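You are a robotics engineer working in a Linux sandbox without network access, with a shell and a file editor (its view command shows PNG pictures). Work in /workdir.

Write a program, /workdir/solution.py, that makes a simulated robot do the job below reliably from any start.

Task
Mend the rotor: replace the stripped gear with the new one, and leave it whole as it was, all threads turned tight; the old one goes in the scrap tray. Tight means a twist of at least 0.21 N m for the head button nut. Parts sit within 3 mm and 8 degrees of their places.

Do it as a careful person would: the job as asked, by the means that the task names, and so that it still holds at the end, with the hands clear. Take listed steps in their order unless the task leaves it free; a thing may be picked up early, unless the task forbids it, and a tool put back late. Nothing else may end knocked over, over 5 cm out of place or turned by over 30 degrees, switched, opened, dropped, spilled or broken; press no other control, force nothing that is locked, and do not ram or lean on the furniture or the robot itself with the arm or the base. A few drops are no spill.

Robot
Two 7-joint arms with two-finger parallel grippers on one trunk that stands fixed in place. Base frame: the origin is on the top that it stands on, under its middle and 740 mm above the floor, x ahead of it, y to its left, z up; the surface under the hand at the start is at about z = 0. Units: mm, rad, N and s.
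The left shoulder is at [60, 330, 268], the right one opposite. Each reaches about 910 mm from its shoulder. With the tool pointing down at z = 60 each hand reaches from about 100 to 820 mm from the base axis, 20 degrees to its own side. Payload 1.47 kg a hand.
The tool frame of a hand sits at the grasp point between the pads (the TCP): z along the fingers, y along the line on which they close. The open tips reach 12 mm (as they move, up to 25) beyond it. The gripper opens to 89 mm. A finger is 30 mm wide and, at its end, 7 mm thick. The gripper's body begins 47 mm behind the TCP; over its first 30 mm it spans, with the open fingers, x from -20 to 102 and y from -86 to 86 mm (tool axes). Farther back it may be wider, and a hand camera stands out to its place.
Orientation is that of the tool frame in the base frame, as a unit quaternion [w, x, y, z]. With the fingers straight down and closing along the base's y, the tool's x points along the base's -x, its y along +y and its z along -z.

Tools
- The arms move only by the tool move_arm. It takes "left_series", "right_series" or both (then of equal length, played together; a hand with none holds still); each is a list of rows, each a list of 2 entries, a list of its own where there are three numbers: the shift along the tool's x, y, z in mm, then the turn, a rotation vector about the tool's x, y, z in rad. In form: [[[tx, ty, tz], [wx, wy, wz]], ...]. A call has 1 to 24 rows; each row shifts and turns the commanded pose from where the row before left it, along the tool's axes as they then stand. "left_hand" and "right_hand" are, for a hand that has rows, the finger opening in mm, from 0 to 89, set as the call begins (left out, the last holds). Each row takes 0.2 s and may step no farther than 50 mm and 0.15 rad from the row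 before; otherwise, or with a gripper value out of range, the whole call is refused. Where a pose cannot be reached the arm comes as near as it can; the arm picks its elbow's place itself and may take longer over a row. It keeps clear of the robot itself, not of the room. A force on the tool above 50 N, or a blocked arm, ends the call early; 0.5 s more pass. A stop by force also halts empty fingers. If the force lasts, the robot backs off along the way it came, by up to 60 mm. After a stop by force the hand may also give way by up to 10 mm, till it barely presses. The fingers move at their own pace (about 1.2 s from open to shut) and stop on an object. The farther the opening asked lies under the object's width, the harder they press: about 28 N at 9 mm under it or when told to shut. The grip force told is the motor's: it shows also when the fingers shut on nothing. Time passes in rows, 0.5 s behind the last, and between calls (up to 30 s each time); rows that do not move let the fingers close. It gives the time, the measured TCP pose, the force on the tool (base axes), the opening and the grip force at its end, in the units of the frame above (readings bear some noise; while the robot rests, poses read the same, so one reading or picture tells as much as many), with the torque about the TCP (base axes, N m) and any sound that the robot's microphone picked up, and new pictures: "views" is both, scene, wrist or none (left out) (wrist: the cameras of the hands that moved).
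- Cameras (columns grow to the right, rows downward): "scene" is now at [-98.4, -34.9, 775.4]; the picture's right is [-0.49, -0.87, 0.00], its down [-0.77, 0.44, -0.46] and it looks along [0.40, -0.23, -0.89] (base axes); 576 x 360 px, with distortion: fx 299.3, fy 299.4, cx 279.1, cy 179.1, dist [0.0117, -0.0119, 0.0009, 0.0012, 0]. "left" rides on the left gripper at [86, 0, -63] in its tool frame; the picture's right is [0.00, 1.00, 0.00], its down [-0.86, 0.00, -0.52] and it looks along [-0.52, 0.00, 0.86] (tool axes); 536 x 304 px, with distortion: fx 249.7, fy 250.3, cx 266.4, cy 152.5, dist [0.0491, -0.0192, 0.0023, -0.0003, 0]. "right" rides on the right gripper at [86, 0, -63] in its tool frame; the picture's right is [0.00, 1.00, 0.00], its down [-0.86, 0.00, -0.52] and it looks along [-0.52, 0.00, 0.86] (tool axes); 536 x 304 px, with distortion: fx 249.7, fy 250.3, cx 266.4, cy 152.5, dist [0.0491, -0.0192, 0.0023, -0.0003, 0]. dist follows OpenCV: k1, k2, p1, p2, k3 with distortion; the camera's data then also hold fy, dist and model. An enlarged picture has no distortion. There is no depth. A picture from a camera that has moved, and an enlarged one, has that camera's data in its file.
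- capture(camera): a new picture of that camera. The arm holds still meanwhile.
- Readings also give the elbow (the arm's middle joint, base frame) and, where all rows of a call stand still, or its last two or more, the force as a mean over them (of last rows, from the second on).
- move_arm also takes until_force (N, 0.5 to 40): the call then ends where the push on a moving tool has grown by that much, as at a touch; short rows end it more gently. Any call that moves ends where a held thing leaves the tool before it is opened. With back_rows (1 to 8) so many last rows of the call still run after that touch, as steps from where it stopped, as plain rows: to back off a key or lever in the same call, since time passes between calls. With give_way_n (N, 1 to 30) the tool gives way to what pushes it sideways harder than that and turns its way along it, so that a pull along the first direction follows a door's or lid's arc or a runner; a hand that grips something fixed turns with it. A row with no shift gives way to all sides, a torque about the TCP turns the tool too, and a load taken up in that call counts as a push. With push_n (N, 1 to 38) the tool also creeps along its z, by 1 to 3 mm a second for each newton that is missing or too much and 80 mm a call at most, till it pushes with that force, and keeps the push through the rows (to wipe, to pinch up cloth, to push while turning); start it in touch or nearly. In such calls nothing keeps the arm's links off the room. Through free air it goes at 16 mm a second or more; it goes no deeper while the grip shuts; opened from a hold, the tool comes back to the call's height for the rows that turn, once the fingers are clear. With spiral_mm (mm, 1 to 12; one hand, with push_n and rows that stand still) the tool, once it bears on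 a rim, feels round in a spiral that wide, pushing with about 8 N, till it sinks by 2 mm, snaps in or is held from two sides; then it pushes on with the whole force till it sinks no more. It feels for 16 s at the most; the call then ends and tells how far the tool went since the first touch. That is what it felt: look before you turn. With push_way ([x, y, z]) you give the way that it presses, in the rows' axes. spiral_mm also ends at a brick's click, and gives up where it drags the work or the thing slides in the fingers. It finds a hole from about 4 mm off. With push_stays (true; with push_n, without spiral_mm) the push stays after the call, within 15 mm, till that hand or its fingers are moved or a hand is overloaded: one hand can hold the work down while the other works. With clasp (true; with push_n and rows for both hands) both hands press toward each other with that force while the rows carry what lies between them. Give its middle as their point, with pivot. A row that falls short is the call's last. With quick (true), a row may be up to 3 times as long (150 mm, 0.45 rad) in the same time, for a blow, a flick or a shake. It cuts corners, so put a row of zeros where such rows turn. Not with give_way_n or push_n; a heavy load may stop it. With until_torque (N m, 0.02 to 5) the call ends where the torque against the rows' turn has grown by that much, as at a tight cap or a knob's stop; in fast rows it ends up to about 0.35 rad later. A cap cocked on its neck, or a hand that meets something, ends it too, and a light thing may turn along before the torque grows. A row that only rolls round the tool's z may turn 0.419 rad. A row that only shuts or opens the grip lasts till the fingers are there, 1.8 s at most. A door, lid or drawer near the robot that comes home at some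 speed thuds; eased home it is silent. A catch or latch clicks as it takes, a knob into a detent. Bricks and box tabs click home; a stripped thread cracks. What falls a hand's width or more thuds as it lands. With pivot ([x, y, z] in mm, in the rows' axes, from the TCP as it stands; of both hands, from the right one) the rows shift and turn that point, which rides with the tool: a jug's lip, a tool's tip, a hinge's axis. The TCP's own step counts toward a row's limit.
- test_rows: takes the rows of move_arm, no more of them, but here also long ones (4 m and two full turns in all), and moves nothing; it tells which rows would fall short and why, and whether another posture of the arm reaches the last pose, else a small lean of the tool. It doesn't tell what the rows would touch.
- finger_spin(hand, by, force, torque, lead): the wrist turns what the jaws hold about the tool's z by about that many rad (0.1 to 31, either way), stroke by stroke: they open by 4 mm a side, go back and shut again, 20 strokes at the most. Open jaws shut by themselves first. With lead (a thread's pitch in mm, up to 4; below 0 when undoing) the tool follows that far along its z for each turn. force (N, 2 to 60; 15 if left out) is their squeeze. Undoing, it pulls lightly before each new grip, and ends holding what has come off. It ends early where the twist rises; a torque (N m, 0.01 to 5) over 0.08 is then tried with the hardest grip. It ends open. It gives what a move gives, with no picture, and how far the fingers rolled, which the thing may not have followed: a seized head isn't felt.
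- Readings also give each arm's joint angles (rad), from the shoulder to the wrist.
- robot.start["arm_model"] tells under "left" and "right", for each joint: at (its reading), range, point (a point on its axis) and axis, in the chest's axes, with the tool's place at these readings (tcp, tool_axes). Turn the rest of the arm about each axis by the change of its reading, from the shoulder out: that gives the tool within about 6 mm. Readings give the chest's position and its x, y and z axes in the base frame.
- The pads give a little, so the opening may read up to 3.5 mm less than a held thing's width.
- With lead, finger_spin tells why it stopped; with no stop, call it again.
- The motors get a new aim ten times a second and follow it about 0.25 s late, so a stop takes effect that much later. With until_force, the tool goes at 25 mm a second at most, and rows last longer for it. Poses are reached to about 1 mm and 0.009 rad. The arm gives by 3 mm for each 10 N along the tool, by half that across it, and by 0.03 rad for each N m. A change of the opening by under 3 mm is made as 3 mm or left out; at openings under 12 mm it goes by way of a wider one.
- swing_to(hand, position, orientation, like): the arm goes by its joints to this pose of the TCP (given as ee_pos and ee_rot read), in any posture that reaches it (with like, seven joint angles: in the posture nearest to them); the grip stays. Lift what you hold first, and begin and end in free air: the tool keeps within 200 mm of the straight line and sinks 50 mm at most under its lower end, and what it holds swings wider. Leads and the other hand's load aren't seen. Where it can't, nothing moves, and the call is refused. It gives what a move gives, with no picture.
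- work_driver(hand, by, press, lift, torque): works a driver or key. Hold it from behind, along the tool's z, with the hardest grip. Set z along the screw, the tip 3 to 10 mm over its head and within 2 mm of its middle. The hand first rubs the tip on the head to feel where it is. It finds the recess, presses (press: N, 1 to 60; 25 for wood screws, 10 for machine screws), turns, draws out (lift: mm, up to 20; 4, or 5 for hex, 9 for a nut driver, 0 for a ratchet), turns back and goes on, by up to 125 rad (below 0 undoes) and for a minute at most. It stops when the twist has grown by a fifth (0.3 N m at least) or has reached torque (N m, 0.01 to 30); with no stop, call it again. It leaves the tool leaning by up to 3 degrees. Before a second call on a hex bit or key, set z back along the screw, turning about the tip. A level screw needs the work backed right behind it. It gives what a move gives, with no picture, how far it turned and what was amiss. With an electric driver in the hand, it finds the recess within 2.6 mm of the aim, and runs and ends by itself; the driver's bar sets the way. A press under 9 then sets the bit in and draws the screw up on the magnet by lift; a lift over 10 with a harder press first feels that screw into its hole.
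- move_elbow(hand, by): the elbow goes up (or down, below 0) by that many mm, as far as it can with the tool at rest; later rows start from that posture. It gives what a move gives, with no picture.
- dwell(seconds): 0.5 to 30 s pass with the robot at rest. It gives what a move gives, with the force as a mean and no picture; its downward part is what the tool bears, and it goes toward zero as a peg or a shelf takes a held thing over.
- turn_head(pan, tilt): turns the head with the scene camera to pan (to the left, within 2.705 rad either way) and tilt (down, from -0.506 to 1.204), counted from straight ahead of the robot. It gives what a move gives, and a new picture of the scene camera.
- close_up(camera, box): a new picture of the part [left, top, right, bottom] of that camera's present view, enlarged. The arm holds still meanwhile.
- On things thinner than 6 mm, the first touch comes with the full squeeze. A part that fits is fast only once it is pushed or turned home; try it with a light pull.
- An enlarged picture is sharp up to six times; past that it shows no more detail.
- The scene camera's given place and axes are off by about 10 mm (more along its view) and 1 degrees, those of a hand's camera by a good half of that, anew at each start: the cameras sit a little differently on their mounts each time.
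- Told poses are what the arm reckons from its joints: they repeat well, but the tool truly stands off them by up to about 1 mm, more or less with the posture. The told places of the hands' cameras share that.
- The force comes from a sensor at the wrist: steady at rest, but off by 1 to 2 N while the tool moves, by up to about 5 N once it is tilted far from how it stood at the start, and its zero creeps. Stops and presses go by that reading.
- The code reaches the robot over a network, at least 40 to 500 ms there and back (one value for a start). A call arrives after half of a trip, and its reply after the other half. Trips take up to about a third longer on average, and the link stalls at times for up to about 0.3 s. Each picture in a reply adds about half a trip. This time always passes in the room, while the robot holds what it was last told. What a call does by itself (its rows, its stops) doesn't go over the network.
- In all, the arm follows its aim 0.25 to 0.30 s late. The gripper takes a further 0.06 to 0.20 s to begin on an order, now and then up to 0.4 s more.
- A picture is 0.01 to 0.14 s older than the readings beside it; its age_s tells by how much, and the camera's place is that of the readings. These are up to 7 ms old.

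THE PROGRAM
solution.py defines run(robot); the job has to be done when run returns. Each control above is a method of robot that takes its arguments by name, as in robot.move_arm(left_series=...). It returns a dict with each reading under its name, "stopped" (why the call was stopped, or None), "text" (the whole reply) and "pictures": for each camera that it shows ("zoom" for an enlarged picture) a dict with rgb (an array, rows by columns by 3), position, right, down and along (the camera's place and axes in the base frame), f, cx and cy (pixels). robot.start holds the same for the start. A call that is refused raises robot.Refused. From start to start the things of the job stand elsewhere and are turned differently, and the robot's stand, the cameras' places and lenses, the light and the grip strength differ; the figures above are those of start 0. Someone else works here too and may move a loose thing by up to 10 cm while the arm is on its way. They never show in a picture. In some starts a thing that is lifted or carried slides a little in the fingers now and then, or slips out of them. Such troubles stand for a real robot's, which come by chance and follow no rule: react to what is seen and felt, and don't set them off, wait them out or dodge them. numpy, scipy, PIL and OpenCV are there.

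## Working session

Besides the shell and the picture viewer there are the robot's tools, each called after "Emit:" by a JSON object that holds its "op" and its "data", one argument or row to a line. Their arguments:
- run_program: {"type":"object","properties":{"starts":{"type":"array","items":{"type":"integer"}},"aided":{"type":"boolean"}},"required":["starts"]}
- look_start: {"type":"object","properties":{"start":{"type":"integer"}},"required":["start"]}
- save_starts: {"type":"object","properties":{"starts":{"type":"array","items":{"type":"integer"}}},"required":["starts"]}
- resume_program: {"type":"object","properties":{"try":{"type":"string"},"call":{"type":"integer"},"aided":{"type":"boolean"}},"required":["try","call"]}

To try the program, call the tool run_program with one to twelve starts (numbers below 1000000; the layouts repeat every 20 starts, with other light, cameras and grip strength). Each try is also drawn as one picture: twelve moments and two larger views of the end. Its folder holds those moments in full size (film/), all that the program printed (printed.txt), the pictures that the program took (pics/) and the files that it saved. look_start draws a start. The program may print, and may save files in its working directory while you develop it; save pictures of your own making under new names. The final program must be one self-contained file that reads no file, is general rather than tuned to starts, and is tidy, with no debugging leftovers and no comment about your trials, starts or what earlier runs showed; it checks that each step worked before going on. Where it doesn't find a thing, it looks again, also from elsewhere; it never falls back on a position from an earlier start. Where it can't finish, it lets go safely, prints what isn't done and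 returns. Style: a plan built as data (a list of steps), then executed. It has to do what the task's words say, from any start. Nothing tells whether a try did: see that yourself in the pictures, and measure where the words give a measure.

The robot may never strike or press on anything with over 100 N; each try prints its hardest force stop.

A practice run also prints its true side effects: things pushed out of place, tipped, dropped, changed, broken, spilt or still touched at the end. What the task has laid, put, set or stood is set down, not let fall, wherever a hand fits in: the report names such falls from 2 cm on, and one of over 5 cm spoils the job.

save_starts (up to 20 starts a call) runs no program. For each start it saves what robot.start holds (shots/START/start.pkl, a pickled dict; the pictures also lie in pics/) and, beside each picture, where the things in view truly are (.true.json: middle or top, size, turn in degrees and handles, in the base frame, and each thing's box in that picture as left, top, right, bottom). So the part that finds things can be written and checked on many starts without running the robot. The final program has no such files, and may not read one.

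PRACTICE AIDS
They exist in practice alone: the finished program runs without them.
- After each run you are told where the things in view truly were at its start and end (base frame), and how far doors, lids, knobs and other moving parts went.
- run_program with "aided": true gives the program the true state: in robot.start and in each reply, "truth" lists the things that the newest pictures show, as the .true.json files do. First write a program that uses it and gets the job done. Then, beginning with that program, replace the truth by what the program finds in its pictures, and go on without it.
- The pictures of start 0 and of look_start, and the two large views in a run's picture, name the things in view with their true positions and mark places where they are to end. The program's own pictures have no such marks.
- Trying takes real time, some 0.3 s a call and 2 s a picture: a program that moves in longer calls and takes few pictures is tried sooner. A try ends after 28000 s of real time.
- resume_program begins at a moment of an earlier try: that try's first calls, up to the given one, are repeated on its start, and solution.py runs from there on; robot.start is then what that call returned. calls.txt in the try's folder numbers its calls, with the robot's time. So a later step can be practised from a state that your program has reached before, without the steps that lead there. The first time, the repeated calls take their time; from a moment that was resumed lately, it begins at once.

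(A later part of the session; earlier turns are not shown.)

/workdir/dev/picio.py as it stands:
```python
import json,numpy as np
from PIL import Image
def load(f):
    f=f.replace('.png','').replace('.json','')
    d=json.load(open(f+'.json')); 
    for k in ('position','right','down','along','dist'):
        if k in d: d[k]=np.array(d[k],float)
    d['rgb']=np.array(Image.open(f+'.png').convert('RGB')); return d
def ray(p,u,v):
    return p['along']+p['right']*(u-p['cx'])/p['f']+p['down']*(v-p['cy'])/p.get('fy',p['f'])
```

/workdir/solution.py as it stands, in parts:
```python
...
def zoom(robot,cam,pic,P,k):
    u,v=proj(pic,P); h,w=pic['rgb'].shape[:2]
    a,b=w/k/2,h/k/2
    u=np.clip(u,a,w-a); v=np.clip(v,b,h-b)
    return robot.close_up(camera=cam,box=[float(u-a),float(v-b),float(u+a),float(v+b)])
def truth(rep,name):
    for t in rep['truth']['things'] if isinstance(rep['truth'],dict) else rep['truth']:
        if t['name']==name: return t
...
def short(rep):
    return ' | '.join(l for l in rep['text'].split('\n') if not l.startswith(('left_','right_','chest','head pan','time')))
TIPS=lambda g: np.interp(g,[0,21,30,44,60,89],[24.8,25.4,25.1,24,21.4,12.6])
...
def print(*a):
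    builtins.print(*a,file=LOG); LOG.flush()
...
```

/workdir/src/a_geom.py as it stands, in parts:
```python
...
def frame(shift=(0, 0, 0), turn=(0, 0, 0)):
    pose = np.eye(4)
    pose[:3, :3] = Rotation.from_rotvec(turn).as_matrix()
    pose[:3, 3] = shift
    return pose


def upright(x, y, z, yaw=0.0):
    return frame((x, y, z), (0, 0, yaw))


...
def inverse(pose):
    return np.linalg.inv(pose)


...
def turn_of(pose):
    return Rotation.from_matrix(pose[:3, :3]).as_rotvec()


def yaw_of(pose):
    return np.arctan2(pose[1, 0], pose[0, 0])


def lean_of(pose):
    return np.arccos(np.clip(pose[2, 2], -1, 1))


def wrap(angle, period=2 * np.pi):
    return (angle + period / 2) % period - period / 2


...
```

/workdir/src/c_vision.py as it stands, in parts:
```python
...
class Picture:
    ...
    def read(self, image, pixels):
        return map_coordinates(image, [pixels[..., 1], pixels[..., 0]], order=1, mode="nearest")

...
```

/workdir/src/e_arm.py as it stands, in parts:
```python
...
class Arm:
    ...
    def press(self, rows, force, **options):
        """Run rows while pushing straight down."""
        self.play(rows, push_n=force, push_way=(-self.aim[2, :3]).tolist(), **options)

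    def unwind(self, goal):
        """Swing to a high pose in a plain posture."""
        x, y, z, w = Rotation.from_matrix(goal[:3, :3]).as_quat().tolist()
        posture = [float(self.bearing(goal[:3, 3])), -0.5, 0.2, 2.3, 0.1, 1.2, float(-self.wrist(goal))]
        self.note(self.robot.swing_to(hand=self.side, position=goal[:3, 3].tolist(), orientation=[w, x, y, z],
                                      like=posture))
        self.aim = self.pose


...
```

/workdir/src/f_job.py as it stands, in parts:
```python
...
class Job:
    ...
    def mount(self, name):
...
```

```bash
cd /workdir; cat src/f_job.py
```

```text
# ---------------------------------------------------------------- the job

class Grasp:
    """How a part is held: the tool's pose in the part's frame, and the openings."""

    def __init__(self, width, opening, tips, heading=0.0, dip=0.0, along=0.0):
        self.width, self.opening = width, opening
        self.tool = frame((along, 0, tips)) @ pointing_down(heading, dip) @ frame((-9 * bool(dip), 0, -tip_reach(width)))


# Low parts are taken aslant, so that the mast passes beside the gripper's body.
ASLANT = {"heading": -np.pi / 2, "dip": np.radians(32)}
GRASPS = {
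    "nut": Grasp(32, 46, 4.5),
    "hub": Grasp(24, 40, 3.0),
    "driver": Grasp(31, 46, 2.5),
    "swashplate": Grasp(44, 56, 6.5, heading=-np.pi / 2),
    "bridge": Grasp(30, 46, 1.8, along=-35),
    "collar": Grasp(21, 36, 4.8, **ASLANT),
    "old gear": Grasp(27, 42, 13.0, **ASLANT),
    "new gear": Grasp(26, 42, 13.0, **ASLANT),
}
MAST_TOP = 157.0
TRAY_FLOOR = 4.0
PITCH = 0.8
STROKE = 4.0
TIGHT = 0.21
TIGHTEN_TO = 0.30
LOOKOUTS = [(215, -130), (300, 120), (300, -420), (400, -130)]
STACK = ["old gear", "collar", "bridge", "swashplate", "driver", "hub", "nut"]


class Job:
    def __init__(self, robot):
        self.arm, self.idle_arm = Arm(robot, "right"), Arm(robot, "left")
        self.eye = Eye(self.arm)
        self.stand = self.board = self.clutter = None
        self.stack = list(STACK)
        self.loose = {}
        self.held = self.hold = None

    # ------------------------------------------------------------ what is where

    def seat(self, name):
        return raised(self.stand, SEATS[name])

    def rotor(self):
        return SHAPES["stand"] + [solid.moved(frame(SEATS[name] * UP)) for name in self.stack for solid in SHAPES[name]]

    def things(self, *without):
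        things = {"stand": self.stand, **{name: self.seat(name) for name in self.stack}, **self.loose}
        return {name: pose for name, pose in things.items() if name not in without}

    def in_view(self, *without):
        """All that may hide something else from the camera."""
        carried = {self.held: self.arm.pose @ self.hold} if self.held else {}
        return placed({**self.things(*without), **carried})

    def room(self, *without, more=()):
        return Room(placed(self.things(*without)) + list(more), self.board, self.clutter)

    def grasp(self, name):
        """The tool's pose in a part's frame, from the side that is easier on the wrist at the mast."""
        sides = [upright(0, 0, 0, turn) @ GRASPS[name].tool for turn in (0, np.pi)]
        return min(sides, key=lambda tool: abs(self.arm.wrist(self.seat(name) @ tool)))

    # ------------------------------------------------------------ looking

    def overviews(self):
        """Pairs of pictures of the table, from one lookout after another."""
        for x, y in LOOKOUTS:
            self.arm.travel(self.eye.viewpoint(np.array([x, y, BOARD_TOP]), np.pi, 480, 1.4))
            yield [self.eye.take([(x + dx, y + side * dy, BOARD_TOP) for dx in (-130, 230) for dy in (-80, 420)])
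                   for side in (-1, 1)]

    def find_rotor(self, calibrate=False):
        marker = next(name for name in ("hub", "bridge", "stand") if name in self.stack + ["stand"])
        lift, solids = SEATS.get(marker, 0), self.rotor()
        for pictures in self.overviews():
            if calibrate:
                self.eye.lens.balance(np.hstack([picture.rgb for picture in pictures]))
            places = [(score, raised(pose, -lift) @ upright(0, 0, 0, turn)) for turn in (0, np.pi)
                      for score, pose in likely_places(marker, BOARD_TOP + lift, pictures, [])]
            rough = best_of(solids, places, pictures, [])
            if rough is None:
                continue
            rough, views = at_height(rough, BOARD_TOP), []
            middle = rough[:3, 3] + 90 * UP
            for turn, elevation in ((-1.5, 1.03), (-0.5, 0.7), (0.2, 1.3), (1.5, 1.03)):
                self.arm.travel(self.eye.viewpoint(middle, self.arm.easy_heading(middle) + turn, 265, elevation))
                views.append(self.eye.take_shape(solids, rough, 5))
            rough, _ = fit(solids, rough, views, (10, 10, 0.7, 0, 0, 0.2), reach=14, calibrate=calibrate)
            pose, agree = max((fit(solids, at_height(rough, BOARD_TOP) @ upright(0, 0, 0, turn), views,
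                                   (2, 2, 0.7, 0, 0, 0.03), reach=3) for turn in (0, np.pi)), key=lambda found: found[1])
            if agree > 0.5:
                self.stand, _ = fit(solids, at_height(pose, BOARD_TOP), views + pictures, (2, 2, 0.7, 0, 0, 0.03),
                                    reach=3, calibrate=calibrate)
                return pictures
        raise Trouble("the rotor is nowhere to be seen")

    def rotor_in_place(self):
        """Check from where the hand is that the rotor has not been moved."""
        solids = self.rotor()
        picture = self.eye.take_shape(solids, self.stand, 8)
        pose, agree = fit(solids, self.stand, [picture], (3, 3, 0.5, 0, 0, 0.03), self.in_view("stand", *self.stack))
        return agree > 0.4 and distance(pose, self.stand) < 3

    def spot(self, name, pictures):
        """A loose thing's pose in the pictures, turned as nearly as it can be like the one remembered."""
        others = self.in_view(name, *["tray"] * (name == "old gear"))
        pose = best_of(SHAPES[name], likely_places(name, BOARD_TOP, pictures, others), pictures, others)
        if pose is None or name not in self.loose:
            return pose
        turn, period = yaw_of(self.loose[name]) - yaw_of(pose), PERIODS[name]
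        return pose @ upright(0, 0, 0, period * np.round(turn / period) if period else turn)

    def search_for(self, name):
        for pictures in self.overviews():
            pose = self.spot(name, pictures)
            if pose is not None:
                self.loose[name] = pose
                return
        raise Trouble(f"the {name} is nowhere to be seen")

    def view(self, name, turn=0.0):
        point = self.loose[name][:3, 3]
        self.arm.travel(self.eye.viewpoint(point, self.arm.easy_heading(point) + turn, 290, 1.22))
        return self.eye.take_shape(SHAPES[name], self.loose[name], 25)

    def locate(self, name, closely=False):
        """Bring a loose thing's pose up to date. Closely: from two sides, for its height and lean too."""
        for _ in range(4):
            known = self.loose[name]
            pictures = [self.view(name, turn) for turn in ((-0.9, 0.9) if closely else (0,))]
            pose = self.spot(name, pictures[-1:])
            if pose is None:
                self.search_for(name)
            elif distance(pose, known) > (14 if closely else 4):
                self.loose[name] = pose
            else:
                slack = (4, 4, 5, 0.12, 0.12, 0.1) if closely else (2, 2, 0.5, 0, 0, 0.05)
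                pose, agree = fit(SHAPES[name], pose if closely else known, pictures,
                                  np.multiply(slack, [1] * 5 + [PERIODS[name] > 0]), self.in_view(name))
                if name == "swashplate":
                    turned = pin_turned(pose, pictures, np.pi if closely else 0.3)
                    pose = turned if closely or abs(wrap(yaw_of(turned) - yaw_of(pose))) > 0.05 else pose
                self.loose[name] = pose if lean_of(pose) > 0.06 else upright(*pose[:3, 3], yaw_of(pose))
                if agree > 0.45:
                    return
            closely = True
        raise Trouble(f"the {name} could not be made out")

    def still_there(self, name):
        picture = self.eye.take_shape(SHAPES[name], self.loose[name], 8)
        pose, agree = fit(SHAPES[name], self.loose[name], [picture], (3, 3, 1, 0, 0, 0.05), self.in_view(name))
        return agree > 0.35 and distance(pose, self.loose[name]) < 4

    def check_hold(self):
        """See how the part lies in the fingers now."""
        if not self.holds(self.held):
            raise Trouble(f"the {self.held} has slipped from the fingers")
        solids = [solid.moved(self.hold) for solid in SHAPES[self.held]]
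        picture = self.eye.take_shape(solids, self.arm.pose, 8)
        pose, agree = fit(solids, self.arm.pose, [picture], (4, 0.3, 4, 0, 0.1, 0), reach=8)
        return pose, agree

    def sits_right(self, name, pictures):
        slack = (0.4, 0.4, 3, 0, 0, 0.1 * (name in ("hub", "bridge")))
        pose, agree = fit(SHAPES[name], self.seat(name), pictures, slack, self.in_view(name))
        return agree > 0.3 and distance(pose, self.seat(name)) < 2.5 and abs(wrap(yaw_of(pose) - yaw_of(self.stand))) < 0.11

    # ------------------------------------------------------------ handling

    def holds(self, name):
        return abs(self.arm.gap - GRASPS[name].width + 0.5) < 3

    def let_go(self):
        name, pose = self.held, self.arm.pose @ self.hold
        self.arm.grip(GRASPS[name].opening)
        self.held = None
        return pose

    def over_mast(self, tool_in_part, name, **options):
        """Go above a part's seat, with the rotor seen to be in its place."""
        for _ in range(3):
            self.arm.travel(at_height(self.seat(name) @ tool_in_part, CRUISE), **options)
            if self.rotor_in_place():
                return
            self.find_rotor()
        raise Trouble("the rotor does not stay in its place")

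    def reach_down(self, name, goal):
        self.arm.move(raised(goal, 20))
        if self.arm.lower(goal[2, 3], 5):
            if self.arm.pose[2, 3] > goal[2, 3] + 2:
                raise Trouble(f"the fingers met something beside the {name}")
            self.arm.go(raised(self.arm.aim, 1.5))

    def take_off(self, name):
        grasp = self.grasp(name)
        self.over_mast(grasp, name, gap=GRASPS[name].opening)
        self.reach_down(name, self.seat(name) @ grasp)
        self.arm.grip_fixed(GRASPS[name].width - 10)
        if not self.holds(name):
            raise Trouble(f"the fingers did not find the {name} on the mast")
        self.held, self.hold = name, inverse(self.arm.pose) @ self.seat(name)
        self.stack.remove(name)
        self.draw_off()

    def draw_off(self):
        """Lift the held part off the mast, easing it where it binds."""
        clear = self.arm.pose[2, 3] + self.stand[2, 3] + MAST_TOP + 8 - (self.arm.pose @ self.hold)[2, 3]
        for _ in range(8):
            if self.arm.go(at_height(self.arm.aim, clear), until_force=9) or not self.holds(self.held):
                return
            self.arm.play([STILL] * 4, give_way_n=1)
        raise Trouble(f"the {self.held} binds on the mast")

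    def best_grasp(self, name):
        """The loose part's pose, turned within its symmetry so that the hand has room, and that room."""
        room, points, grasp = self.room(name), hand_points(GRASPS[name].opening), self.grasp(name)
        period = PERIODS[name] or (2 * np.pi if name == "swashplate" else np.pi / 12)
        options = []
        for turn in np.arange(0, 2 * np.pi - 0.01, period):
            pose = self.loose[name] @ upright(0, 0, 0, turn)
            if self.arm.reaches(pose @ grasp):
                awkward = abs(self.arm.wrist(pose @ grasp)) if name == "new gear" else 5 * bool(turn)
                options.append((min(room.around(carry(pose @ grasp, points)), 10) - awkward, pose))
        if not options:
            raise Trouble(f"the {name} is out of reach")
        return max(options, key=lambda option: option[0])[1]

    def pick_up(self, name):
        self.locate(name, closely=name == "new gear")
        for _ in range(3):
            pose, grasp = self.best_grasp(name), self.grasp(name)
            self.arm.travel(raised(pose @ grasp, 45), gap=GRASPS[name].opening)
            if self.still_there(name):
                break
            self.locate(name, closely=True)
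        else:
            raise Trouble(f"the {name} does not stay in its place")
        self.reach_down(name, pose @ grasp)
        self.arm.grip(GRASPS[name].width - 10)
        if not self.holds(name):
            raise Trouble(f"the fingers did not find the {name}")
        off = inverse(self.arm.pose) @ pose @ grasp
        self.held, self.hold = name, frame(off[:3, 3] * (1, 0, 1), turn_of(off) * (0, 1, 0)) @ inverse(grasp)
        self.arm.move(raised(self.arm.aim, 20), step=10)

    def free_spot(self, name):
        """A pose on the board where the part and the hand have room, away from the new gear."""
        more = []
        if "new gear" in self.loose and name != "new gear":
            more = [(block("plain", (62, 108), (-24, 24), (-95, -47)), self.best_grasp("new gear") @ self.grasp("new gear"))]
        room, margin, grasp = self.room(name, more=more), board_margin(self.board), self.grasp(name)
        foot, hand = foot_points(name), carry(grasp, hand_points(GRASPS[name].opening))
        spots = GRID[::3, ::3][margin[::3, ::3] > 20]
        spots = np.c_[spots, np.full(len(spots), BOARD_TOP)]
        spots = spots[(room.around(spots[:, None] + UP) > 14) & (np.linalg.norm(spots[:, :2] - self.arm.shoulder, axis=1) > 230)]
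        options = []
        for heading in np.pi + np.radians(np.arange(-45, 136, 15)):
            turned = upright(0, 0, 0, heading - heading_of(grasp))
            feet = spots[:, None] + carry(turned, foot)
            space = np.minimum(np.minimum(room.around(feet), margin[cells(feet)].min(1) + 6),
                               room.around(spots[:, None] + carry(turned, hand)))
            merit = np.minimum(space, 18) + 0.01 * (spots[:, 0] + 0.6 * spots[:, 1])
            for index in np.argsort(-merit)[:40]:
                pose = frame(spots[index]) @ turned
                wrist = abs(self.arm.wrist(pose @ grasp))
                if space[index] > 5 and wrist < 1.4 and self.arm.reaches(pose @ grasp):
                    options.append((merit[index] - 0.2 * wrist, pose))
        if not options:
            raise Trouble(f"there is no room for the {name}")
        return max(options, key=lambda option: option[0])[1]

    def set_down(self, pose):
        """Lower the held part until it stands at the pose, and let go of it."""
        name = self.held
        self.arm.travel(raised(pose @ inverse(self.hold), 55))
        self.check_hold()
        goal = pose @ inverse(self.hold)
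        self.arm.move(raised(goal, 25))
        if not self.arm.lower(goal[2, 3] - 5, 2.5) or self.arm.pose[2, 3] > goal[2, 3] + 4:
            raise Trouble(f"the {name} did not come to stand where it should")
        left = self.let_go()
        self.loose[name] = upright(*left[:2, 3], pose[2, 3], yaw_of(left))
        self.arm.move(raised(self.arm.aim, 40), step=20)

    def above_seat(self):
        return (self.arm.pose @ self.hold)[2, 3] - self.seat(self.held)[2, 3]

    def slide_on(self, name, rest=1.5):
        """Thread the held part onto the mast until it is less than rest above its seat."""
        self.over_mast(inverse(self.hold), name)
        self.check_hold()
        goal = self.seat(name) @ inverse(self.hold)
        self.arm.move(raised(goal, MAST_TOP + 6 - SEATS[name]))
        stuck = 0
        while stuck < 3:
            before = self.above_seat()
            if not self.arm.lower(goal[2, 3] - 3, 4):
                raise Trouble(f"the {name} missed the mast")
            if self.above_seat() < rest:
                return
            at_tip = SEATS[name] + self.above_seat() > MAST_TOP - 16
            self.arm.press([STILL] * 4, 4, spiral_mm=4 + stuck if at_tip else 2)
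            if self.above_seat() < rest:
                return
            stuck += self.above_seat() > before - 1
        raise Trouble(f"the {name} does not go down to its seat")

    def at_nut(self, rise, turn):
        """Bring the open fingers round the nut, rise above its seat, with the wrist turned by turn."""
        seat = raised(self.seat("nut"), rise)
        self.arm.grip(GRASPS["nut"].opening - 4)
        self.arm.roll(self.arm.wrist(self.arm.pose) - turn)
        self.arm.move(upright(*seat[:3, 3], self.arm.easy_heading(seat[:3, 3]) + turn) @ GRASPS["nut"].tool)
        self.arm.grip_fixed(GRASPS["nut"].width - 12)
        if not self.holds("nut"):
            raise Trouble("the fingers did not find the nut on the mast")

    def nut_lifts(self):
        return self.arm.go(raised(self.arm.aim, 6), until_force=4)

    # ------------------------------------------------------------ the steps

    def get_ready(self):
        idle, spot = self.idle_arm, np.array([250.0, 540.0, 420.0])
        idle.move(at_height(idle.aim, max(idle.aim[2, 3], 400)))
        idle.move(frame(spot) @ pointing_down(idle.easy_heading(spot) + idle.wrist(idle.aim)))
        self.arm.move(at_height(self.arm.aim, max(self.arm.aim[2, 3], 400)))
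        self.arm.unwind(self.eye.viewpoint(np.array([*LOOKOUTS[0], BOARD_TOP]), np.pi, 480, 1.4))

    def survey(self):
        pictures = self.find_rotor(calibrate=True)
        for name in ("tray", "new gear"):
            pose = self.spot(name, pictures)
            if pose is None:
                self.search_for(name)
            else:
                self.loose[name] = pose
        others = self.in_view()
        self.board = best_of(SHAPES["board"], likely_places("board", 0, pictures, others), pictures, others)
        if self.board is None:
            raise Trouble("the board is nowhere to be seen")
        self.clutter = clutter_in(pictures, self.board, self.things())

    def unscrew(self, name):
        start = upright(0, 0, 0, self.arm.easy_heading(self.stand[:3, 3]) - STROKE / 2 - yaw_of(self.stand))
        self.over_mast(start @ GRASPS[name].tool, name, gap=GRASPS[name].opening)
        self.reach_down(name, self.seat(name) @ start @ GRASPS[name].tool)
        lead = PITCH * STROKE / (2 * np.pi)
        for stroke in range(20):
            self.at_nut(stroke * lead, -STROKE / 2)
            self.arm.roll(-STROKE, -lead)
            if stroke >= 6 and self.nut_lifts():
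                self.held, self.hold = name, inverse(self.grasp(name))
                self.stack.remove(name)
                self.set_down(self.free_spot(name))
                return
        raise Trouble("the nut does not come off")

    def set_aside(self, name):
        self.take_off(name)
        self.set_down(self.free_spot(name))

    def scrap(self, name):
        self.locate("tray")
        self.take_off(name)
        room, points, tray = self.room("tray"), hand_points(GRASPS[name].opening), self.loose["tray"]
        options = [upright(*tray[:2, 3], BOARD_TOP + TRAY_FLOOR, yaw) for yaw in np.arange(24) * np.pi / 12]
        tools = [(pose, pose @ self.grasp(name)) for pose in options if self.arm.reaches(pose @ self.grasp(name))]
        pose, _ = max(tools, key=lambda option: min(room.around(carry(option[1], points)), 20) - abs(self.arm.wrist(option[1])))
        self.set_down(pose)

    def mount(self, name):
        self.pick_up(name)
        self.slide_on(name)
        self.let_go()
        del self.loose[name]
        self.stack.append(name)
        self.arm.move(raised(self.arm.aim, 20), step=10)
        self.arm.rise()
        if not self.sits_right(name, [self.eye.take_shape(SHAPES[name], self.seat(name), 10)]):
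            print("not sitting right", name)

    def screw_on(self, name):
        self.pick_up(name)
        wrist = self.arm.wrist(self.seat(name) @ inverse(self.hold))
        self.hold = self.hold @ upright(0, 0, 0, wrist - STROKE / 2)
        self.slide_on(name, rest=7)
        self.arm.press([(0, 0, 0, 0, 0, STROKE / 10)] * 10, 3, until_torque=0.15)
        if self.nut_lifts():
            raise Trouble("the nut did not catch its thread")
        rise = self.above_seat()
        self.held = None
        del self.loose[name]
        self.stack.append(name)
        lead = PITCH * STROKE / (2 * np.pi)
        for stroke in range(16):
            self.at_nut(max(rise - stroke * lead, 0), STROKE / 2)
            if not self.arm.roll(STROKE, lead, until_torque=0.12):
                return
        raise Trouble("the nut does not come down to its seat")

    def tighten(self, name):
        for turn in (1.0, 1.25, 0.9):
            self.at_nut(0, turn)
            readings, most = [], 0.0
            while len(readings) < 40 and most < TIGHTEN_TO:
                self.arm.play([(0, 0, 0, 0, 0, 0.035), STILL, STILL])
                readings.append(self.arm.twist)
                most = max(most, np.sum(readings[-4:]) / 4)
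            if most > TIGHT + 0.04:
                self.arm.grip(GRASPS[name].opening)
                self.arm.rise()
                print(f"The nut is tight: {most:.2f} N m.")
                return
        raise Trouble("the nut does not get tight")

    def inspect(self):
        middle, views = self.stand[:3, 3] + 90 * UP, []
        for turn in (-0.5, 0.7):
            self.arm.travel(self.eye.viewpoint(middle, self.arm.easy_heading(middle) + turn, 265, 0.75))
            views.append(self.eye.take_shape(self.rotor(), self.stand, 5))
        amiss = [name for name in self.stack if name != "collar" and not self.sits_right(name, views)]
        self.locate("tray")
        old = self.spot("old gear", [self.view("tray")])
        if old is None or distance(old, self.loose["tray"]) > 30:
            amiss.append("old gear")
        if amiss:
            raise Trouble("not seen in its place: " + ", ".join(amiss))

    def withdraw(self):
        self.arm.rise()
        self.arm.move(at_height(self.arm.aim, 330), gap=89)


PLAN = [
    ("get_ready",),
    ("survey",),
    ("unscrew", "nut"),
    ("set_aside", "hub"),
    ("set_aside", "driver"),
    ("set_aside", "swashplate"),
    ("set_aside", "bridge"),
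    ("set_aside", "collar"),
    ("scrap", "old gear"),
    ("mount", "new gear"),
    ("mount", "collar"),
    ("mount", "bridge"),
    ("mount", "swashplate"),
    ("mount", "driver"),
    ("mount", "hub"),
    ("screw_on", "nut"),
    ("tighten", "nut"),
    ("inspect",),
    ("withdraw",),
]


def run(robot):
    job = Job(robot)
    for number, (action, *parts) in enumerate(PLAN):
        try:
            getattr(job, action)(*parts)
        except (Trouble, robot.Refused) as trouble:
            print(f"Stopped at {action} {parts}: {trouble}.")
            return
    print("The rotor is mended.")
```

```bash
cd /workdir; cat dev/vis.py; ls runs/013_start3 | head -30; cat runs/013_start3/calls.txt | head -5; ls shots/0 shots/0/pics; cat shots/0/pics/000_scene.true.json | head -c 2500
```

```text
import sys,glob,pickle,json
sys.path.insert(0,'/workdir/dev')
DIMS={}
def D(k,v): return DIMS.setdefault(k,v)
import os
if os.path.exists('/workdir/dev/dims.json'): DIMS.update(json.load(open('/workdir/dev/dims.json')))
PIXOFF=0.0
for _f in sorted(glob.glob('/workdir/src/[a-d]_*.py')): exec(compile(open(_f).read(),_f,'exec'))
from PIL import Image
from picio import load
NAMES={'head button nut':'nut','rotor hub':'hub','swash driver':'driver','swashplate':'swashplate','bearing bridge':'bridge','shaft collar':'collar','stripped gear':'old gear','new gear':'new gear','scrap tray':'tray','mast stand':'stand'}
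OFFY={'bridge':12.5,'swashplate':12}
def true_things(ts):
    ts=ts['things'] if isinstance(ts,dict) else ts; out={}
    for t in ts:
        if t['name'] in NAMES:
            n=NAMES[t['name']]; out[n]=upright(*t['centre'][:2],t['foot_top_z'][0],np.radians(t['yaw']))@frame((0,-OFFY.get(n,0),0))
    return out
def tool_of(d):
    cam=frame(d['position']); cam[:3,:3]=Rotation.from_matrix(np.array([d['right'],d['down'],d['along']]).T).as_matrix()
    m=frame((86,0,-63)); m[:3,:3]=Rotation.from_matrix(np.array([[0,1,0],[-.856,0,-.517],[-.517,0,.856]]).T).as_matrix()
    return cam@inverse(m)
def pic_png(f,lens,gap=89):
    d=load(f)
    if 'dist' in d:
        K=np.array([[d['f'],0,d['cx']],[0,d['fy'],d['cy']],[0,0,1]]); K2=K.copy(); K2[1,1]=d['f']; d['rgb']=cv2.undistort(d['rgb'],K,d['dist'],None,K2)
    return Picture(d,tool_of(d),gap,lens)
def pic_pkl(f,lens):
    d=pickle.load(open(f,'rb')); p=Picture(d,tool_of(d),d['rep'].get('right_finger_gap',{'nut':(46,32),'hub':(40,24),'driver':(46,31),'swashp':(56,44),'bridge':(46,30),'collar':(36,21),'stripped':(42,28),'new':(42,26)}.get(f.split('/s_')[1].split('_')[0],(89,89) if 'cal' in f else (42,42))['held' in f]),lens); p.truth=true_things(d['rep']['truth']); return p
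def draw(p,solids,pose,others=(),k=2,crop=True,full=False):
    im=cv2.resize(np.clip(p.rgb,0,255).astype(np.uint8),None,fx=k,fy=k,interpolation=cv2.INTER_CUBIC)
    if full:
        for s,T in [(s,pose) for s in solids]+p.hand():
            h=cv2.convexHull(((p.project(carry(T,s.points))+.5)*k-.5).clip(-9000,9000).round().astype(np.int32)); cv2.polylines(im,[h],True,(255,0,255),1)
    pts,n,c=outline(p,solids,pose,list(others)); px=p.project(carry(pose,pts))
    if len(px):
      m=find_borders(p,px,n,c,4)
      for q,mm in zip(px,m): cv2.circle(im,tuple(((q+.5)*k-.5).round().astype(int).tolist()),1,(0,255,0) if abs(mm)<1.5 else (255,255,0) if mm==mm else (255,0,255),-1)
      if crop:
        a=p.project(carry(pose,np.concatenate([s.points for s in solids]))); lo=np.maximum(a.min(0)-12,0)*k; hi=(a.max(0)+12)*k; im=im[int(lo[1]):int(hi[1]),int(lo[0]):int(hi[0])]
    return im
def sheet(ims,f='/tmp/m.png',W=1500):
    x=y=h=0; P=[]
    for im in ims:
        if x+im.shape[1]>W: x=0;y+=h;h=0
        P.append((x,y,im)); x+=im.shape[1]+2; h=max(h,im.shape[0]+2)
    M=Image.new('RGB',(W,y+h))
    for x,y,im in P: M.paste(Image.fromarray(im),(x,y))
    M.save(f)
def rotor_solids():
    return SHAPES['stand']+[s.moved(upright(0,0,SEATS[n])) for n in SEATS if n!='new gear' for s in SHAPES[n]]
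def show(T): return np.r_[T[:3,3],np.degrees(yaw_of(T)),np.degrees(lean_of(T))].round(1)
np.set_printoptions(suppress=True,linewidth=200)
calls.txt
film
film.png
log.txt
pics
printed.txt
s_off.pkl
s_spun.pkl
s_tight.pkl
solution.py
1 1.0 s move_arm
2 4.8 s move_arm
3 7.2 s move_arm
4 10.3 s swing_to
5 11.1 s move_arm
shots/0:
pics
start.pkl

shots/0/pics:
000_left.json
000_left.png
000_left.true.json
000_right.json
000_right.png
000_right.true.json
000_scene.json
000_scene.png
000_scene.true.json
{"time_s": 0.0, "things": [{"name": "mast stand", "centre": [282.0, -247.0, 88.0], "size": [170.0, 120.0, 157.0], "yaw": -72.0, "tilt": 0, "foot_top_z": [9.0, 166.0], "box": [238, 142, 303, 203]}, {"name": "tail drive gear", "centre": [282.0, -247.0, 39.0], "size": [72.0, 72.0, 8.0], "yaw": -72.0, "tilt": 0, "foot_top_z": [35.0, 43.0], "box": [266, 159, 286, 177]}, {"name": "new gear", "centre": [198.0, -52.0, 20.0], "size": [100.0, 100.0, 22.0], "yaw": -43.0, "tilt": 0, "foot_top_z": [9.0, 31.0], "box": [205, 208, 243, 246]}, {"name": "bearing bridge", "centre": [294.0, -243.0, 96.0], "size": [152.0, 55.0, 34.0], "yaw": -72.0, "tilt": 0, "foot_top_z": [79.0, 113.0], "box": [249, 138, 296, 181]}, {"name": "swashplate", "centre": [294.0, -244.0, 105.0], "size": [44.0, 68.0, 24.0], "yaw": -72.0, "tilt": 0, "foot_top_z": [93.0, 117.0], "box": [260, 145, 283, 164]}, {"name": "swash driver", "centre": [282.0, -247.0, 124.0], "size": [48.0, 31.0, 14.0], "yaw": -72.0, "tilt": 0, "foot_top_z": [117.0, 131.0], "box": [270, 150, 279, 160]}, {"name": "rotor hub", "centre": [282.0, -247.0, 145.0], "size": [148.0, 24.0, 20.0], "yaw": -72.0, "tilt": 0, "foot_top_z": [135.0, 155.0], "box": [250, 126, 294, 167]}, {"name": "head button nut", "centre": [282.0, -247.0, 163.0], "size": [32.0, 32.0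, 16.0], "yaw": -72.0, "tilt": 0, "foot_top_z": [155.0, 171.0], "box": [267, 135, 279, 148]}, {"name": "stripped gear", "centre": [282.0, -247.0, 54.0], "size": [100.0, 100.0, 22.0], "yaw": -72.0, "tilt": 0, "foot_top_z": [43.0, 65.0], "box": [262, 155, 291, 182]}, {"name": "scrap", "top": [317.0, -430.0, 13.0], "size": [134.0, 134.0], "yaw": -90.0}, {"name": "rotor leaflet", "centre": [553.0, -145.0, 133.0], "size": [420.0, 193.0, 265.0], "yaw": -93.0, "tilt": 0, "foot_top_z": [0.0, 265.0], "box": [91, 19, 277, 170]}, {"name": "scrap tray", "centre": [317.0, -430.0, 22.0], "size": [140.0, 140.0, 25.0], "yaw": -90.0, "tilt": 0, "foot_top_z": [9.0, 34.0], "box": [292, 117, 314, 147]}, {"name": "grey kit board", "centre": [287.0, -169.0, 11.0], "size": [730.0, 280.0, 21.0], "yaw": -90.0, "tilt": 0, "foot_top_z": [0.0, 21.0], "box": [109, 110, 334, 294]}]}
```

View /workdir/start0/pics/000_scene.png

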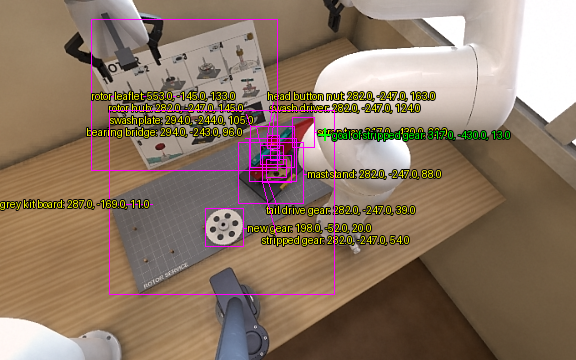

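```bash
cd /workdir; df -h . | tail -1; du -sh runs; ls runs/002_start1/pics | head -20; cat dev/picio.py; cat dev/mont.py; sed -n 1,40p dev/base.py; head -c 1500 runs/013_start3/log.txt
```

```text
/dev/vda        252G  1.7G   80G   2% /
216M	runs
000_left.json
000_left.png
000_right.json
000_right.png
000_scene.json
000_scene.png
import json,numpy as np
from PIL import Image
def load(f):
    f=f.replace('.png','').replace('.json','')
    d=json.load(open(f+'.json')); 
    for k in ('position','right','down','along','dist'):
        if k in d: d[k]=np.array(d[k],float)
    d['rgb']=np.array(Image.open(f+'.png').convert('RGB')); return d
def ray(p,u,v):
    return p['along']+p['right']*(u-p['cx'])/p['f']+p['down']*(v-p['cy'])/p.get('fy',p['f'])
import sys,glob,numpy as np
from PIL import Image,ImageDraw
out,cols=sys.argv[1],int(sys.argv[2]); fs=sys.argv[3:]
ims=[Image.open(f).convert('RGB') for f in fs]
w=max(i.width for i in ims); h=max(i.height for i in ims)
M=Image.new('RGB',(w*cols,h*((len(ims)+cols-1)//cols)))
for k,(i,f) in enumerate(zip(ims,fs)):
    ImageDraw.Draw(i).text((2,2),f.split('/')[-1],fill=(255,255,0))
    M.paste(i,(w*(k%cols),h*(k//cols)))
M.save(out)
import numpy as np, cv2, pickle
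from scipy.spatial.transform import Rotation as Rot
from PIL import Image

def q2R(q): return Rot.from_quat([q[1],q[2],q[3],q[0]]).as_matrix()
def R2q(R):
    q=Rot.from_matrix(R).as_quat(); return [q[3],q[0],q[1],q[2]]
def down(psi,tilt=0.0):
    c,s=np.cos(psi),np.sin(psi)
    return np.array([[-c,-s,0],[-s,c,0],[0,0,-1.]])@Rot.from_rotvec([0,tilt,0]).as_matrix()
class Arm:
    def __init__(s,robot,hand):
        s.r=robot; s.h=hand; s.take(robot.start); s.sync()
    def take(s,rep):
        s.rep=rep; s.p=np.array(rep[s.h+'_ee_pos'],float); s.R=q2R(rep[s.h+'_ee_rot'])
        s.F=np.array(rep[s.h+'_contact_force']); s.M=np.array(rep[s.h+'_moment']); s.gap=rep[s.h+'_finger_gap']; s.gf=rep[s.h+'_grasp_force']; s.q=rep[s.h+'_joint angles']
        return rep
    def sync(s): s.cp=s.p.copy(); s.cR=s.R.copy()
    def rows(s,p,R,step=45,astep=0.14):
        p=np.array(p,float); d=p-s.cp; w=Rot.from_matrix(s.cR.T@R).as_rotvec()
        n=int(max(1,np.ceil(np.linalg.norm(d)/step),np.ceil(np.linalg.norm(w)/astep)))
        out=[];Rc=s.cR.copy()
        for i in range(n):
            out.append([list(map(float,Rc.T@d/n)),list(map(float,w/n))]); Rc=Rc@Rot.from_rotvec(w/n).as_matrix()
        return out
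    def go(s,p,R=None,step=45,grip=None,still=0,**kw):
        R=s.cR if R is None else R
        rows=s.rows(p,R,step)+[[[0,0,0],[0,0,0]]]*still
        for i in range(0,len(rows),24):
            a={s.h+'_series':rows[i:i+24]}
            if grip is not None: a[s.h+'_hand']=grip
            rep=s.take(s.r.move_arm(**a,**kw))
            if rep['stopped']:
                print('STOP',rep['stopped']); s.sync(); s.log('stop'); return rep
        s.cp=np.array(p,float); s.cR=R.copy()
        return rep
    def grip(s,g,n=1):
        return s.take(s.r.move_arm(**{s.h+'_series':[[[0,0,0],[0,0,0]]]*n,s.h+'_hand':g}))
    def log(s,t=''):
        print(t,s.h,'t',s.rep['time'],'p',s.p.round(1),'err',(s.p-s.cp).round(1),'rot',np.degrees(Rot.from_matrix(s.R@s.cR.T).as_rotvec()).round(2),'F',s.F,'M',s.M,'gap',s.gap,s.gf,'q',s.q)
variant C [ 268. -181.    0.] -1.3089969389957472
at t 15.5 p [ 268.1 -182.1  185.4] e [ 0.1 -1.1  0.4] F [ 0.1  0.5 -0.4] M [-0.08  0.02  0.  ] gap 42.2
closed t 16.7 p [ 267.8 -182.   185.6] e [0. 0. 0.] F [-0.9  0.2  0. ] M [-0.01  0.1   0.  ] gap 31.8
undo 0 foot 155.5 t 19.4 p [ 266.5 -180.4  186.1] e [0. 0. 0.] F [-6.2  4.   2.5] M [ 0.14  0.08 -0.03] gap 31.8
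[0.782, -0.761, -0.147, 2.789, -0.11, 1.108, -1.902] 269]
   TRUTH [('rotor hub', [268.0, -181.0, 145.0], -75.0, 0, [135.0, 156.0]), ('head button nut', [268.0, -181.0, 163.0], 155.0, 0, [155.0, 171.0])]
at t 24.4 p [ 268.  -181.4  185.3] e [ 0.  -0.4 -0.2] F [ 0.   0.2 -0.1] M [-0.02 -0.01  0.01] gap 42.2
closed t 25.9 p [ 267.9 -180.9  185.3] e [0. 0. 0.] F [-2.4  0.4  0.3] M [0.01 0.03 0.01] gap 31.4
undo 1 foot 156.0 t 28.5 p [ 267.7 -180.8  186. ] e [0. 0. 0.] F [ 0.4  1.3 -0.1] M [-0.04  0.02  0.02] gap 31.4
[0.794, -0.761, -0.162, 2.789, -0.122, 1.108, -1.894] 269]
   TRUTH [('rotor hub', [268.0, -181.0, 145.0], -75.0, 0, [135.0, 156.0]), ('head button nut', [268.0, -181.0, 164.0], 24.0, 0, [156.0, 172.0])]
at t 33.4 p [ 268.3 -180.9  186.3] e [0.3 0.1 0.3] F [ 0.1  0.  -0.2] M [0.   0.01 0.01] gap 41.4
closed t 34.8 p [ 267.8 -180.9  186.1] e [0. 0. 0.] F [-1.7 -0.1  0.2] M [ 0.01  0.02 -0.03] gap 31.1
undo 2 foot 156.5 t 37.4 p [ 267.6 -181.1  186.9] e [0. 0. 0.] F [-2.8  3.1  0.1] M [-0.06  0.18  0.01] gap 31.1
[0.796, -0.757, -0.168, 2.784, -0.119, 1.112, -1.901] 269]
   TRUTH [('rotor hub', [268.0, -18
```

```bash
cd /workdir; cat > dev/hooks.py <<'EOF'


# ======================================================== DEV HOOKS (logging only)
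import pickle as _pk, time as _tm, traceback as _tb
np.set_printoptions(suppress=True, linewidth=250)
_N = {'head button nut':'nut','rotor hub':'hub','swash driver':'driver','swashplate':'swashplate','bearing bridge':'bridge','shaft collar':'collar','stripped gear':'old gear','new gear':'new gear','scrap tray':'tray','mast stand':'stand'}
_OFF = {'bridge':12.5,'swashplate':12}
class _S: truth={}; fresh=set(); n=0; t=0; depth=0; pics=0; job=None; raw={}; label=[]; cpu=_tm.process_time()
_f = open('log.txt','w',buffering=1)
def _log(*a): print(' '*_S.depth+' '.join(str(x) for x in a), file=_f)
def _show(T): return np.r_[T[:3,3],np.degrees(yaw_of(T)),np.degrees(lean_of(T))].round(1)
def _truth(rep):
    ts=rep.get('truth')
    if ts is None: return
    ts=ts['things'] if isinstance(ts,dict) else ts
    _S.fresh=set(); ch=[]
    for t in ts:
        if t['name'] in _N:
            n=_N[t['name']]; T=upright(*t['centre'][:2],t['foot_top_z'][0],np.radians(t['yaw']))@frame((0,-_OFF.get(n,0),0))
            old=_S.raw.get(n); _S.fresh.add(n)
            if old is None or np.abs(np.subtract(old['centre'],t['centre'])).max()>1.5 or abs(old['tilt']-t['tilt'])>1.5 or (n!='nut' and abs(old['yaw']-t['yaw'])>1.5):
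                ch.append(f"{n} {_show(T)[:4]} tilt {t['tilt']}"); _S.raw[n]=t
            _S.truth[n]=T
    if ch: _log('      ~', '; '.join(ch))
class _Proxy:
    def __init__(s,r): s.r=r; s.start=r.start; s.Refused=r.Refused; _truth(r.start)
    def __getattr__(s,name):
        def call(**kw):
            cpu=_tm.process_time()-_S.cpu
            try: rep=getattr(s.r,name)(**kw)
            except s.r.Refused as e: _log('REFUSED',name,e); raise
            _S.n+=1; _S.t=rep.get('time',_S.t)
            opts={k:(round(v,2) if isinstance(v,float) else v) for k,v in kw.items() if 'series' not in k and k not in('push_way','box','position','orientation','like')}
            if 'right_ee_pos' in rep and name!='close_up':
                h='left' if 'left_series' in kw else 'right'
                rows=np.array(kw.get(h+'_series',[[[0]*3]*2]))
                _log(f"#{_S.n} t{_S.t} {name[:5]}{'L' if h=='left' else ''} n{len(rows)} d{rows[:,0].sum(0).round(1)} w{rows[:,1].sum(0).round(2)} {opts or ''} p{rep[h+'_ee_pos']} F{rep[h+'_contact_force']} Mz{rep[h+'_moment'][2]} gap{rep[h+'_finger_gap']}/{rep[h+'_grasp_force']} q7 {rep[h+'_joint angles'][6]}", ('cpu%.1f'%cpu if cpu>1 else ''), 'STOP '+str(rep['stopped']) if rep['stopped'] else '')
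                known=('time','left_','right_','chest','head pan','truth','stopped')
                extra=[l for l in rep['text'].split('\n') if l and not l.startswith(known)]
                if extra: _log('      !',' | '.join(extra)[:400])
            else: _log(f"#{_S.n} t{_S.t} {name}", ('cpu%.1f'%cpu if cpu>1 else ''))
            _truth(rep); _S.cpu=_tm.process_time()
            return rep
        return call
def _err(n,T):
    if n not in _S.truth: return ''
    G=_S.truth[n]; return f"err {(T[:3,3]-G[:3,3]).round(1)} {np.degrees(wrap(yaw_of(T)-yaw_of(G),2*np.pi if n=='swashplate' else PERIODS[n] or 1e-6)):.1f}{'' if n in _S.fresh else ' (stale)'}"
def _fmt(x):
    if isinstance(x,np.ndarray): return _show(x) if x.shape==(4,4) else x.round(2) if x.size<8 else 'arr'
    if isinstance(x,(list,tuple)): return '('+','.join(str(_fmt(y)) for y in x[:4])+')'
    if isinstance(x,float): return round(x,2)
    if isinstance(x,(str,int,bool,np.bool_)) or x is None: return x
    return type(x).__name__
def _wrap(cls,name):
    f=getattr(cls,name)
    def g(s,*a,**k):
        _S.job=s; _log('>',name,*[_fmt(x) for x in a if not isinstance(x,list)]); _S.depth+=1; _S.label.append(name)
        try: r=f(s,*a,**k)
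        except Exception as e:
            _log('RAISED',repr(e)); raise
        finally: _S.depth-=1; _S.label.pop()
        n=a[0] if a and isinstance(a[0],str) else None; more=''
        if name=='find_rotor': more=f"{_show(s.stand)} {_err('stand',s.stand)} mount {s.eye.lens.mount.round(3)}"
        elif n in s.loose and name in('locate','search_for','still_there'): more=f"{_show(s.loose[n])} {_err(n,s.loose[n])}"
        elif s.held: more=f"held {s.held} {_show(s.arm.pose@s.hold)} {_err(s.held,s.arm.pose@s.hold)}"
        if r is not None or more: _log('<',name,'' if r is None else _fmt(r),more)
        return r
    setattr(cls,name,g)
for _n,_v in list(vars(Job).items()):
    if callable(_v) and not _n.startswith('_') and _n not in('seat','rotor','things','in_view','room','grasp','overviews','holds','above_seat','view','at_nut','held_pose','carried'): _wrap(Job,_n)
_take=Eye.take
def _t(s,points):
    p=_take(s,points); _S.pics+=1; j=_S.job; cpu=_tm.process_time()
    _log(f"   pic {_S.pics}")
    _pk.dump(dict(rgb=np.uint8(np.clip(p.rgb+.5,0,255)),focal=p.focal,centre=p.centre,told=p.told,tool=p.tool,gap=p.gap,mount=s.lens.mount,gains=s.lens.gains,truth=dict(_S.truth),raw=dict(_S.raw),fresh=_S.fresh,label=list(_S.label),call=_S.n,
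        state={k:getattr(j,k) for k in('stand','board','stack','loose','held','hold')}),open('p%03d.pkl'%_S.pics,'wb'))
    return p
Eye.take=_t
_fit=fit
def fit(solids,guess,pictures,*a,**k):
    pose,agree=_fit(solids,guess,pictures,*a,**k); d=inverse(guess)@pose
    _log(f"   fit {len(solids)}s/{len(pictures)}p agree {agree:.2f} d{d[:3,3].round(1)} w{np.degrees(turn_of(d)).round(1)} -> {_show(pose)}")
    return pose,agree
_run=run
def run(robot):
    try: _run(_Proxy(robot))
    except Exception:
        _log(_tb.format_exc()); print(_tb.format_exc()[-600:])
    _log('END t',_S.t); print('t',_S.t,'calls',_S.n,'pics',_S.pics)
EOF
cat > build.sh <<'EOF'
#!/bin/bash
cd /workdir; cat src/[a-f]_*.py > solution.py
[ "$1" = dev ] && cat dev/hooks.py >> solution.py
python3 -c "import ast;ast.parse(open('/workdir/solution.py').read())" && wc -l solution.py
EOF
chmod +x build.sh; ./build.sh dev
```

```text
1218 solution.py
```

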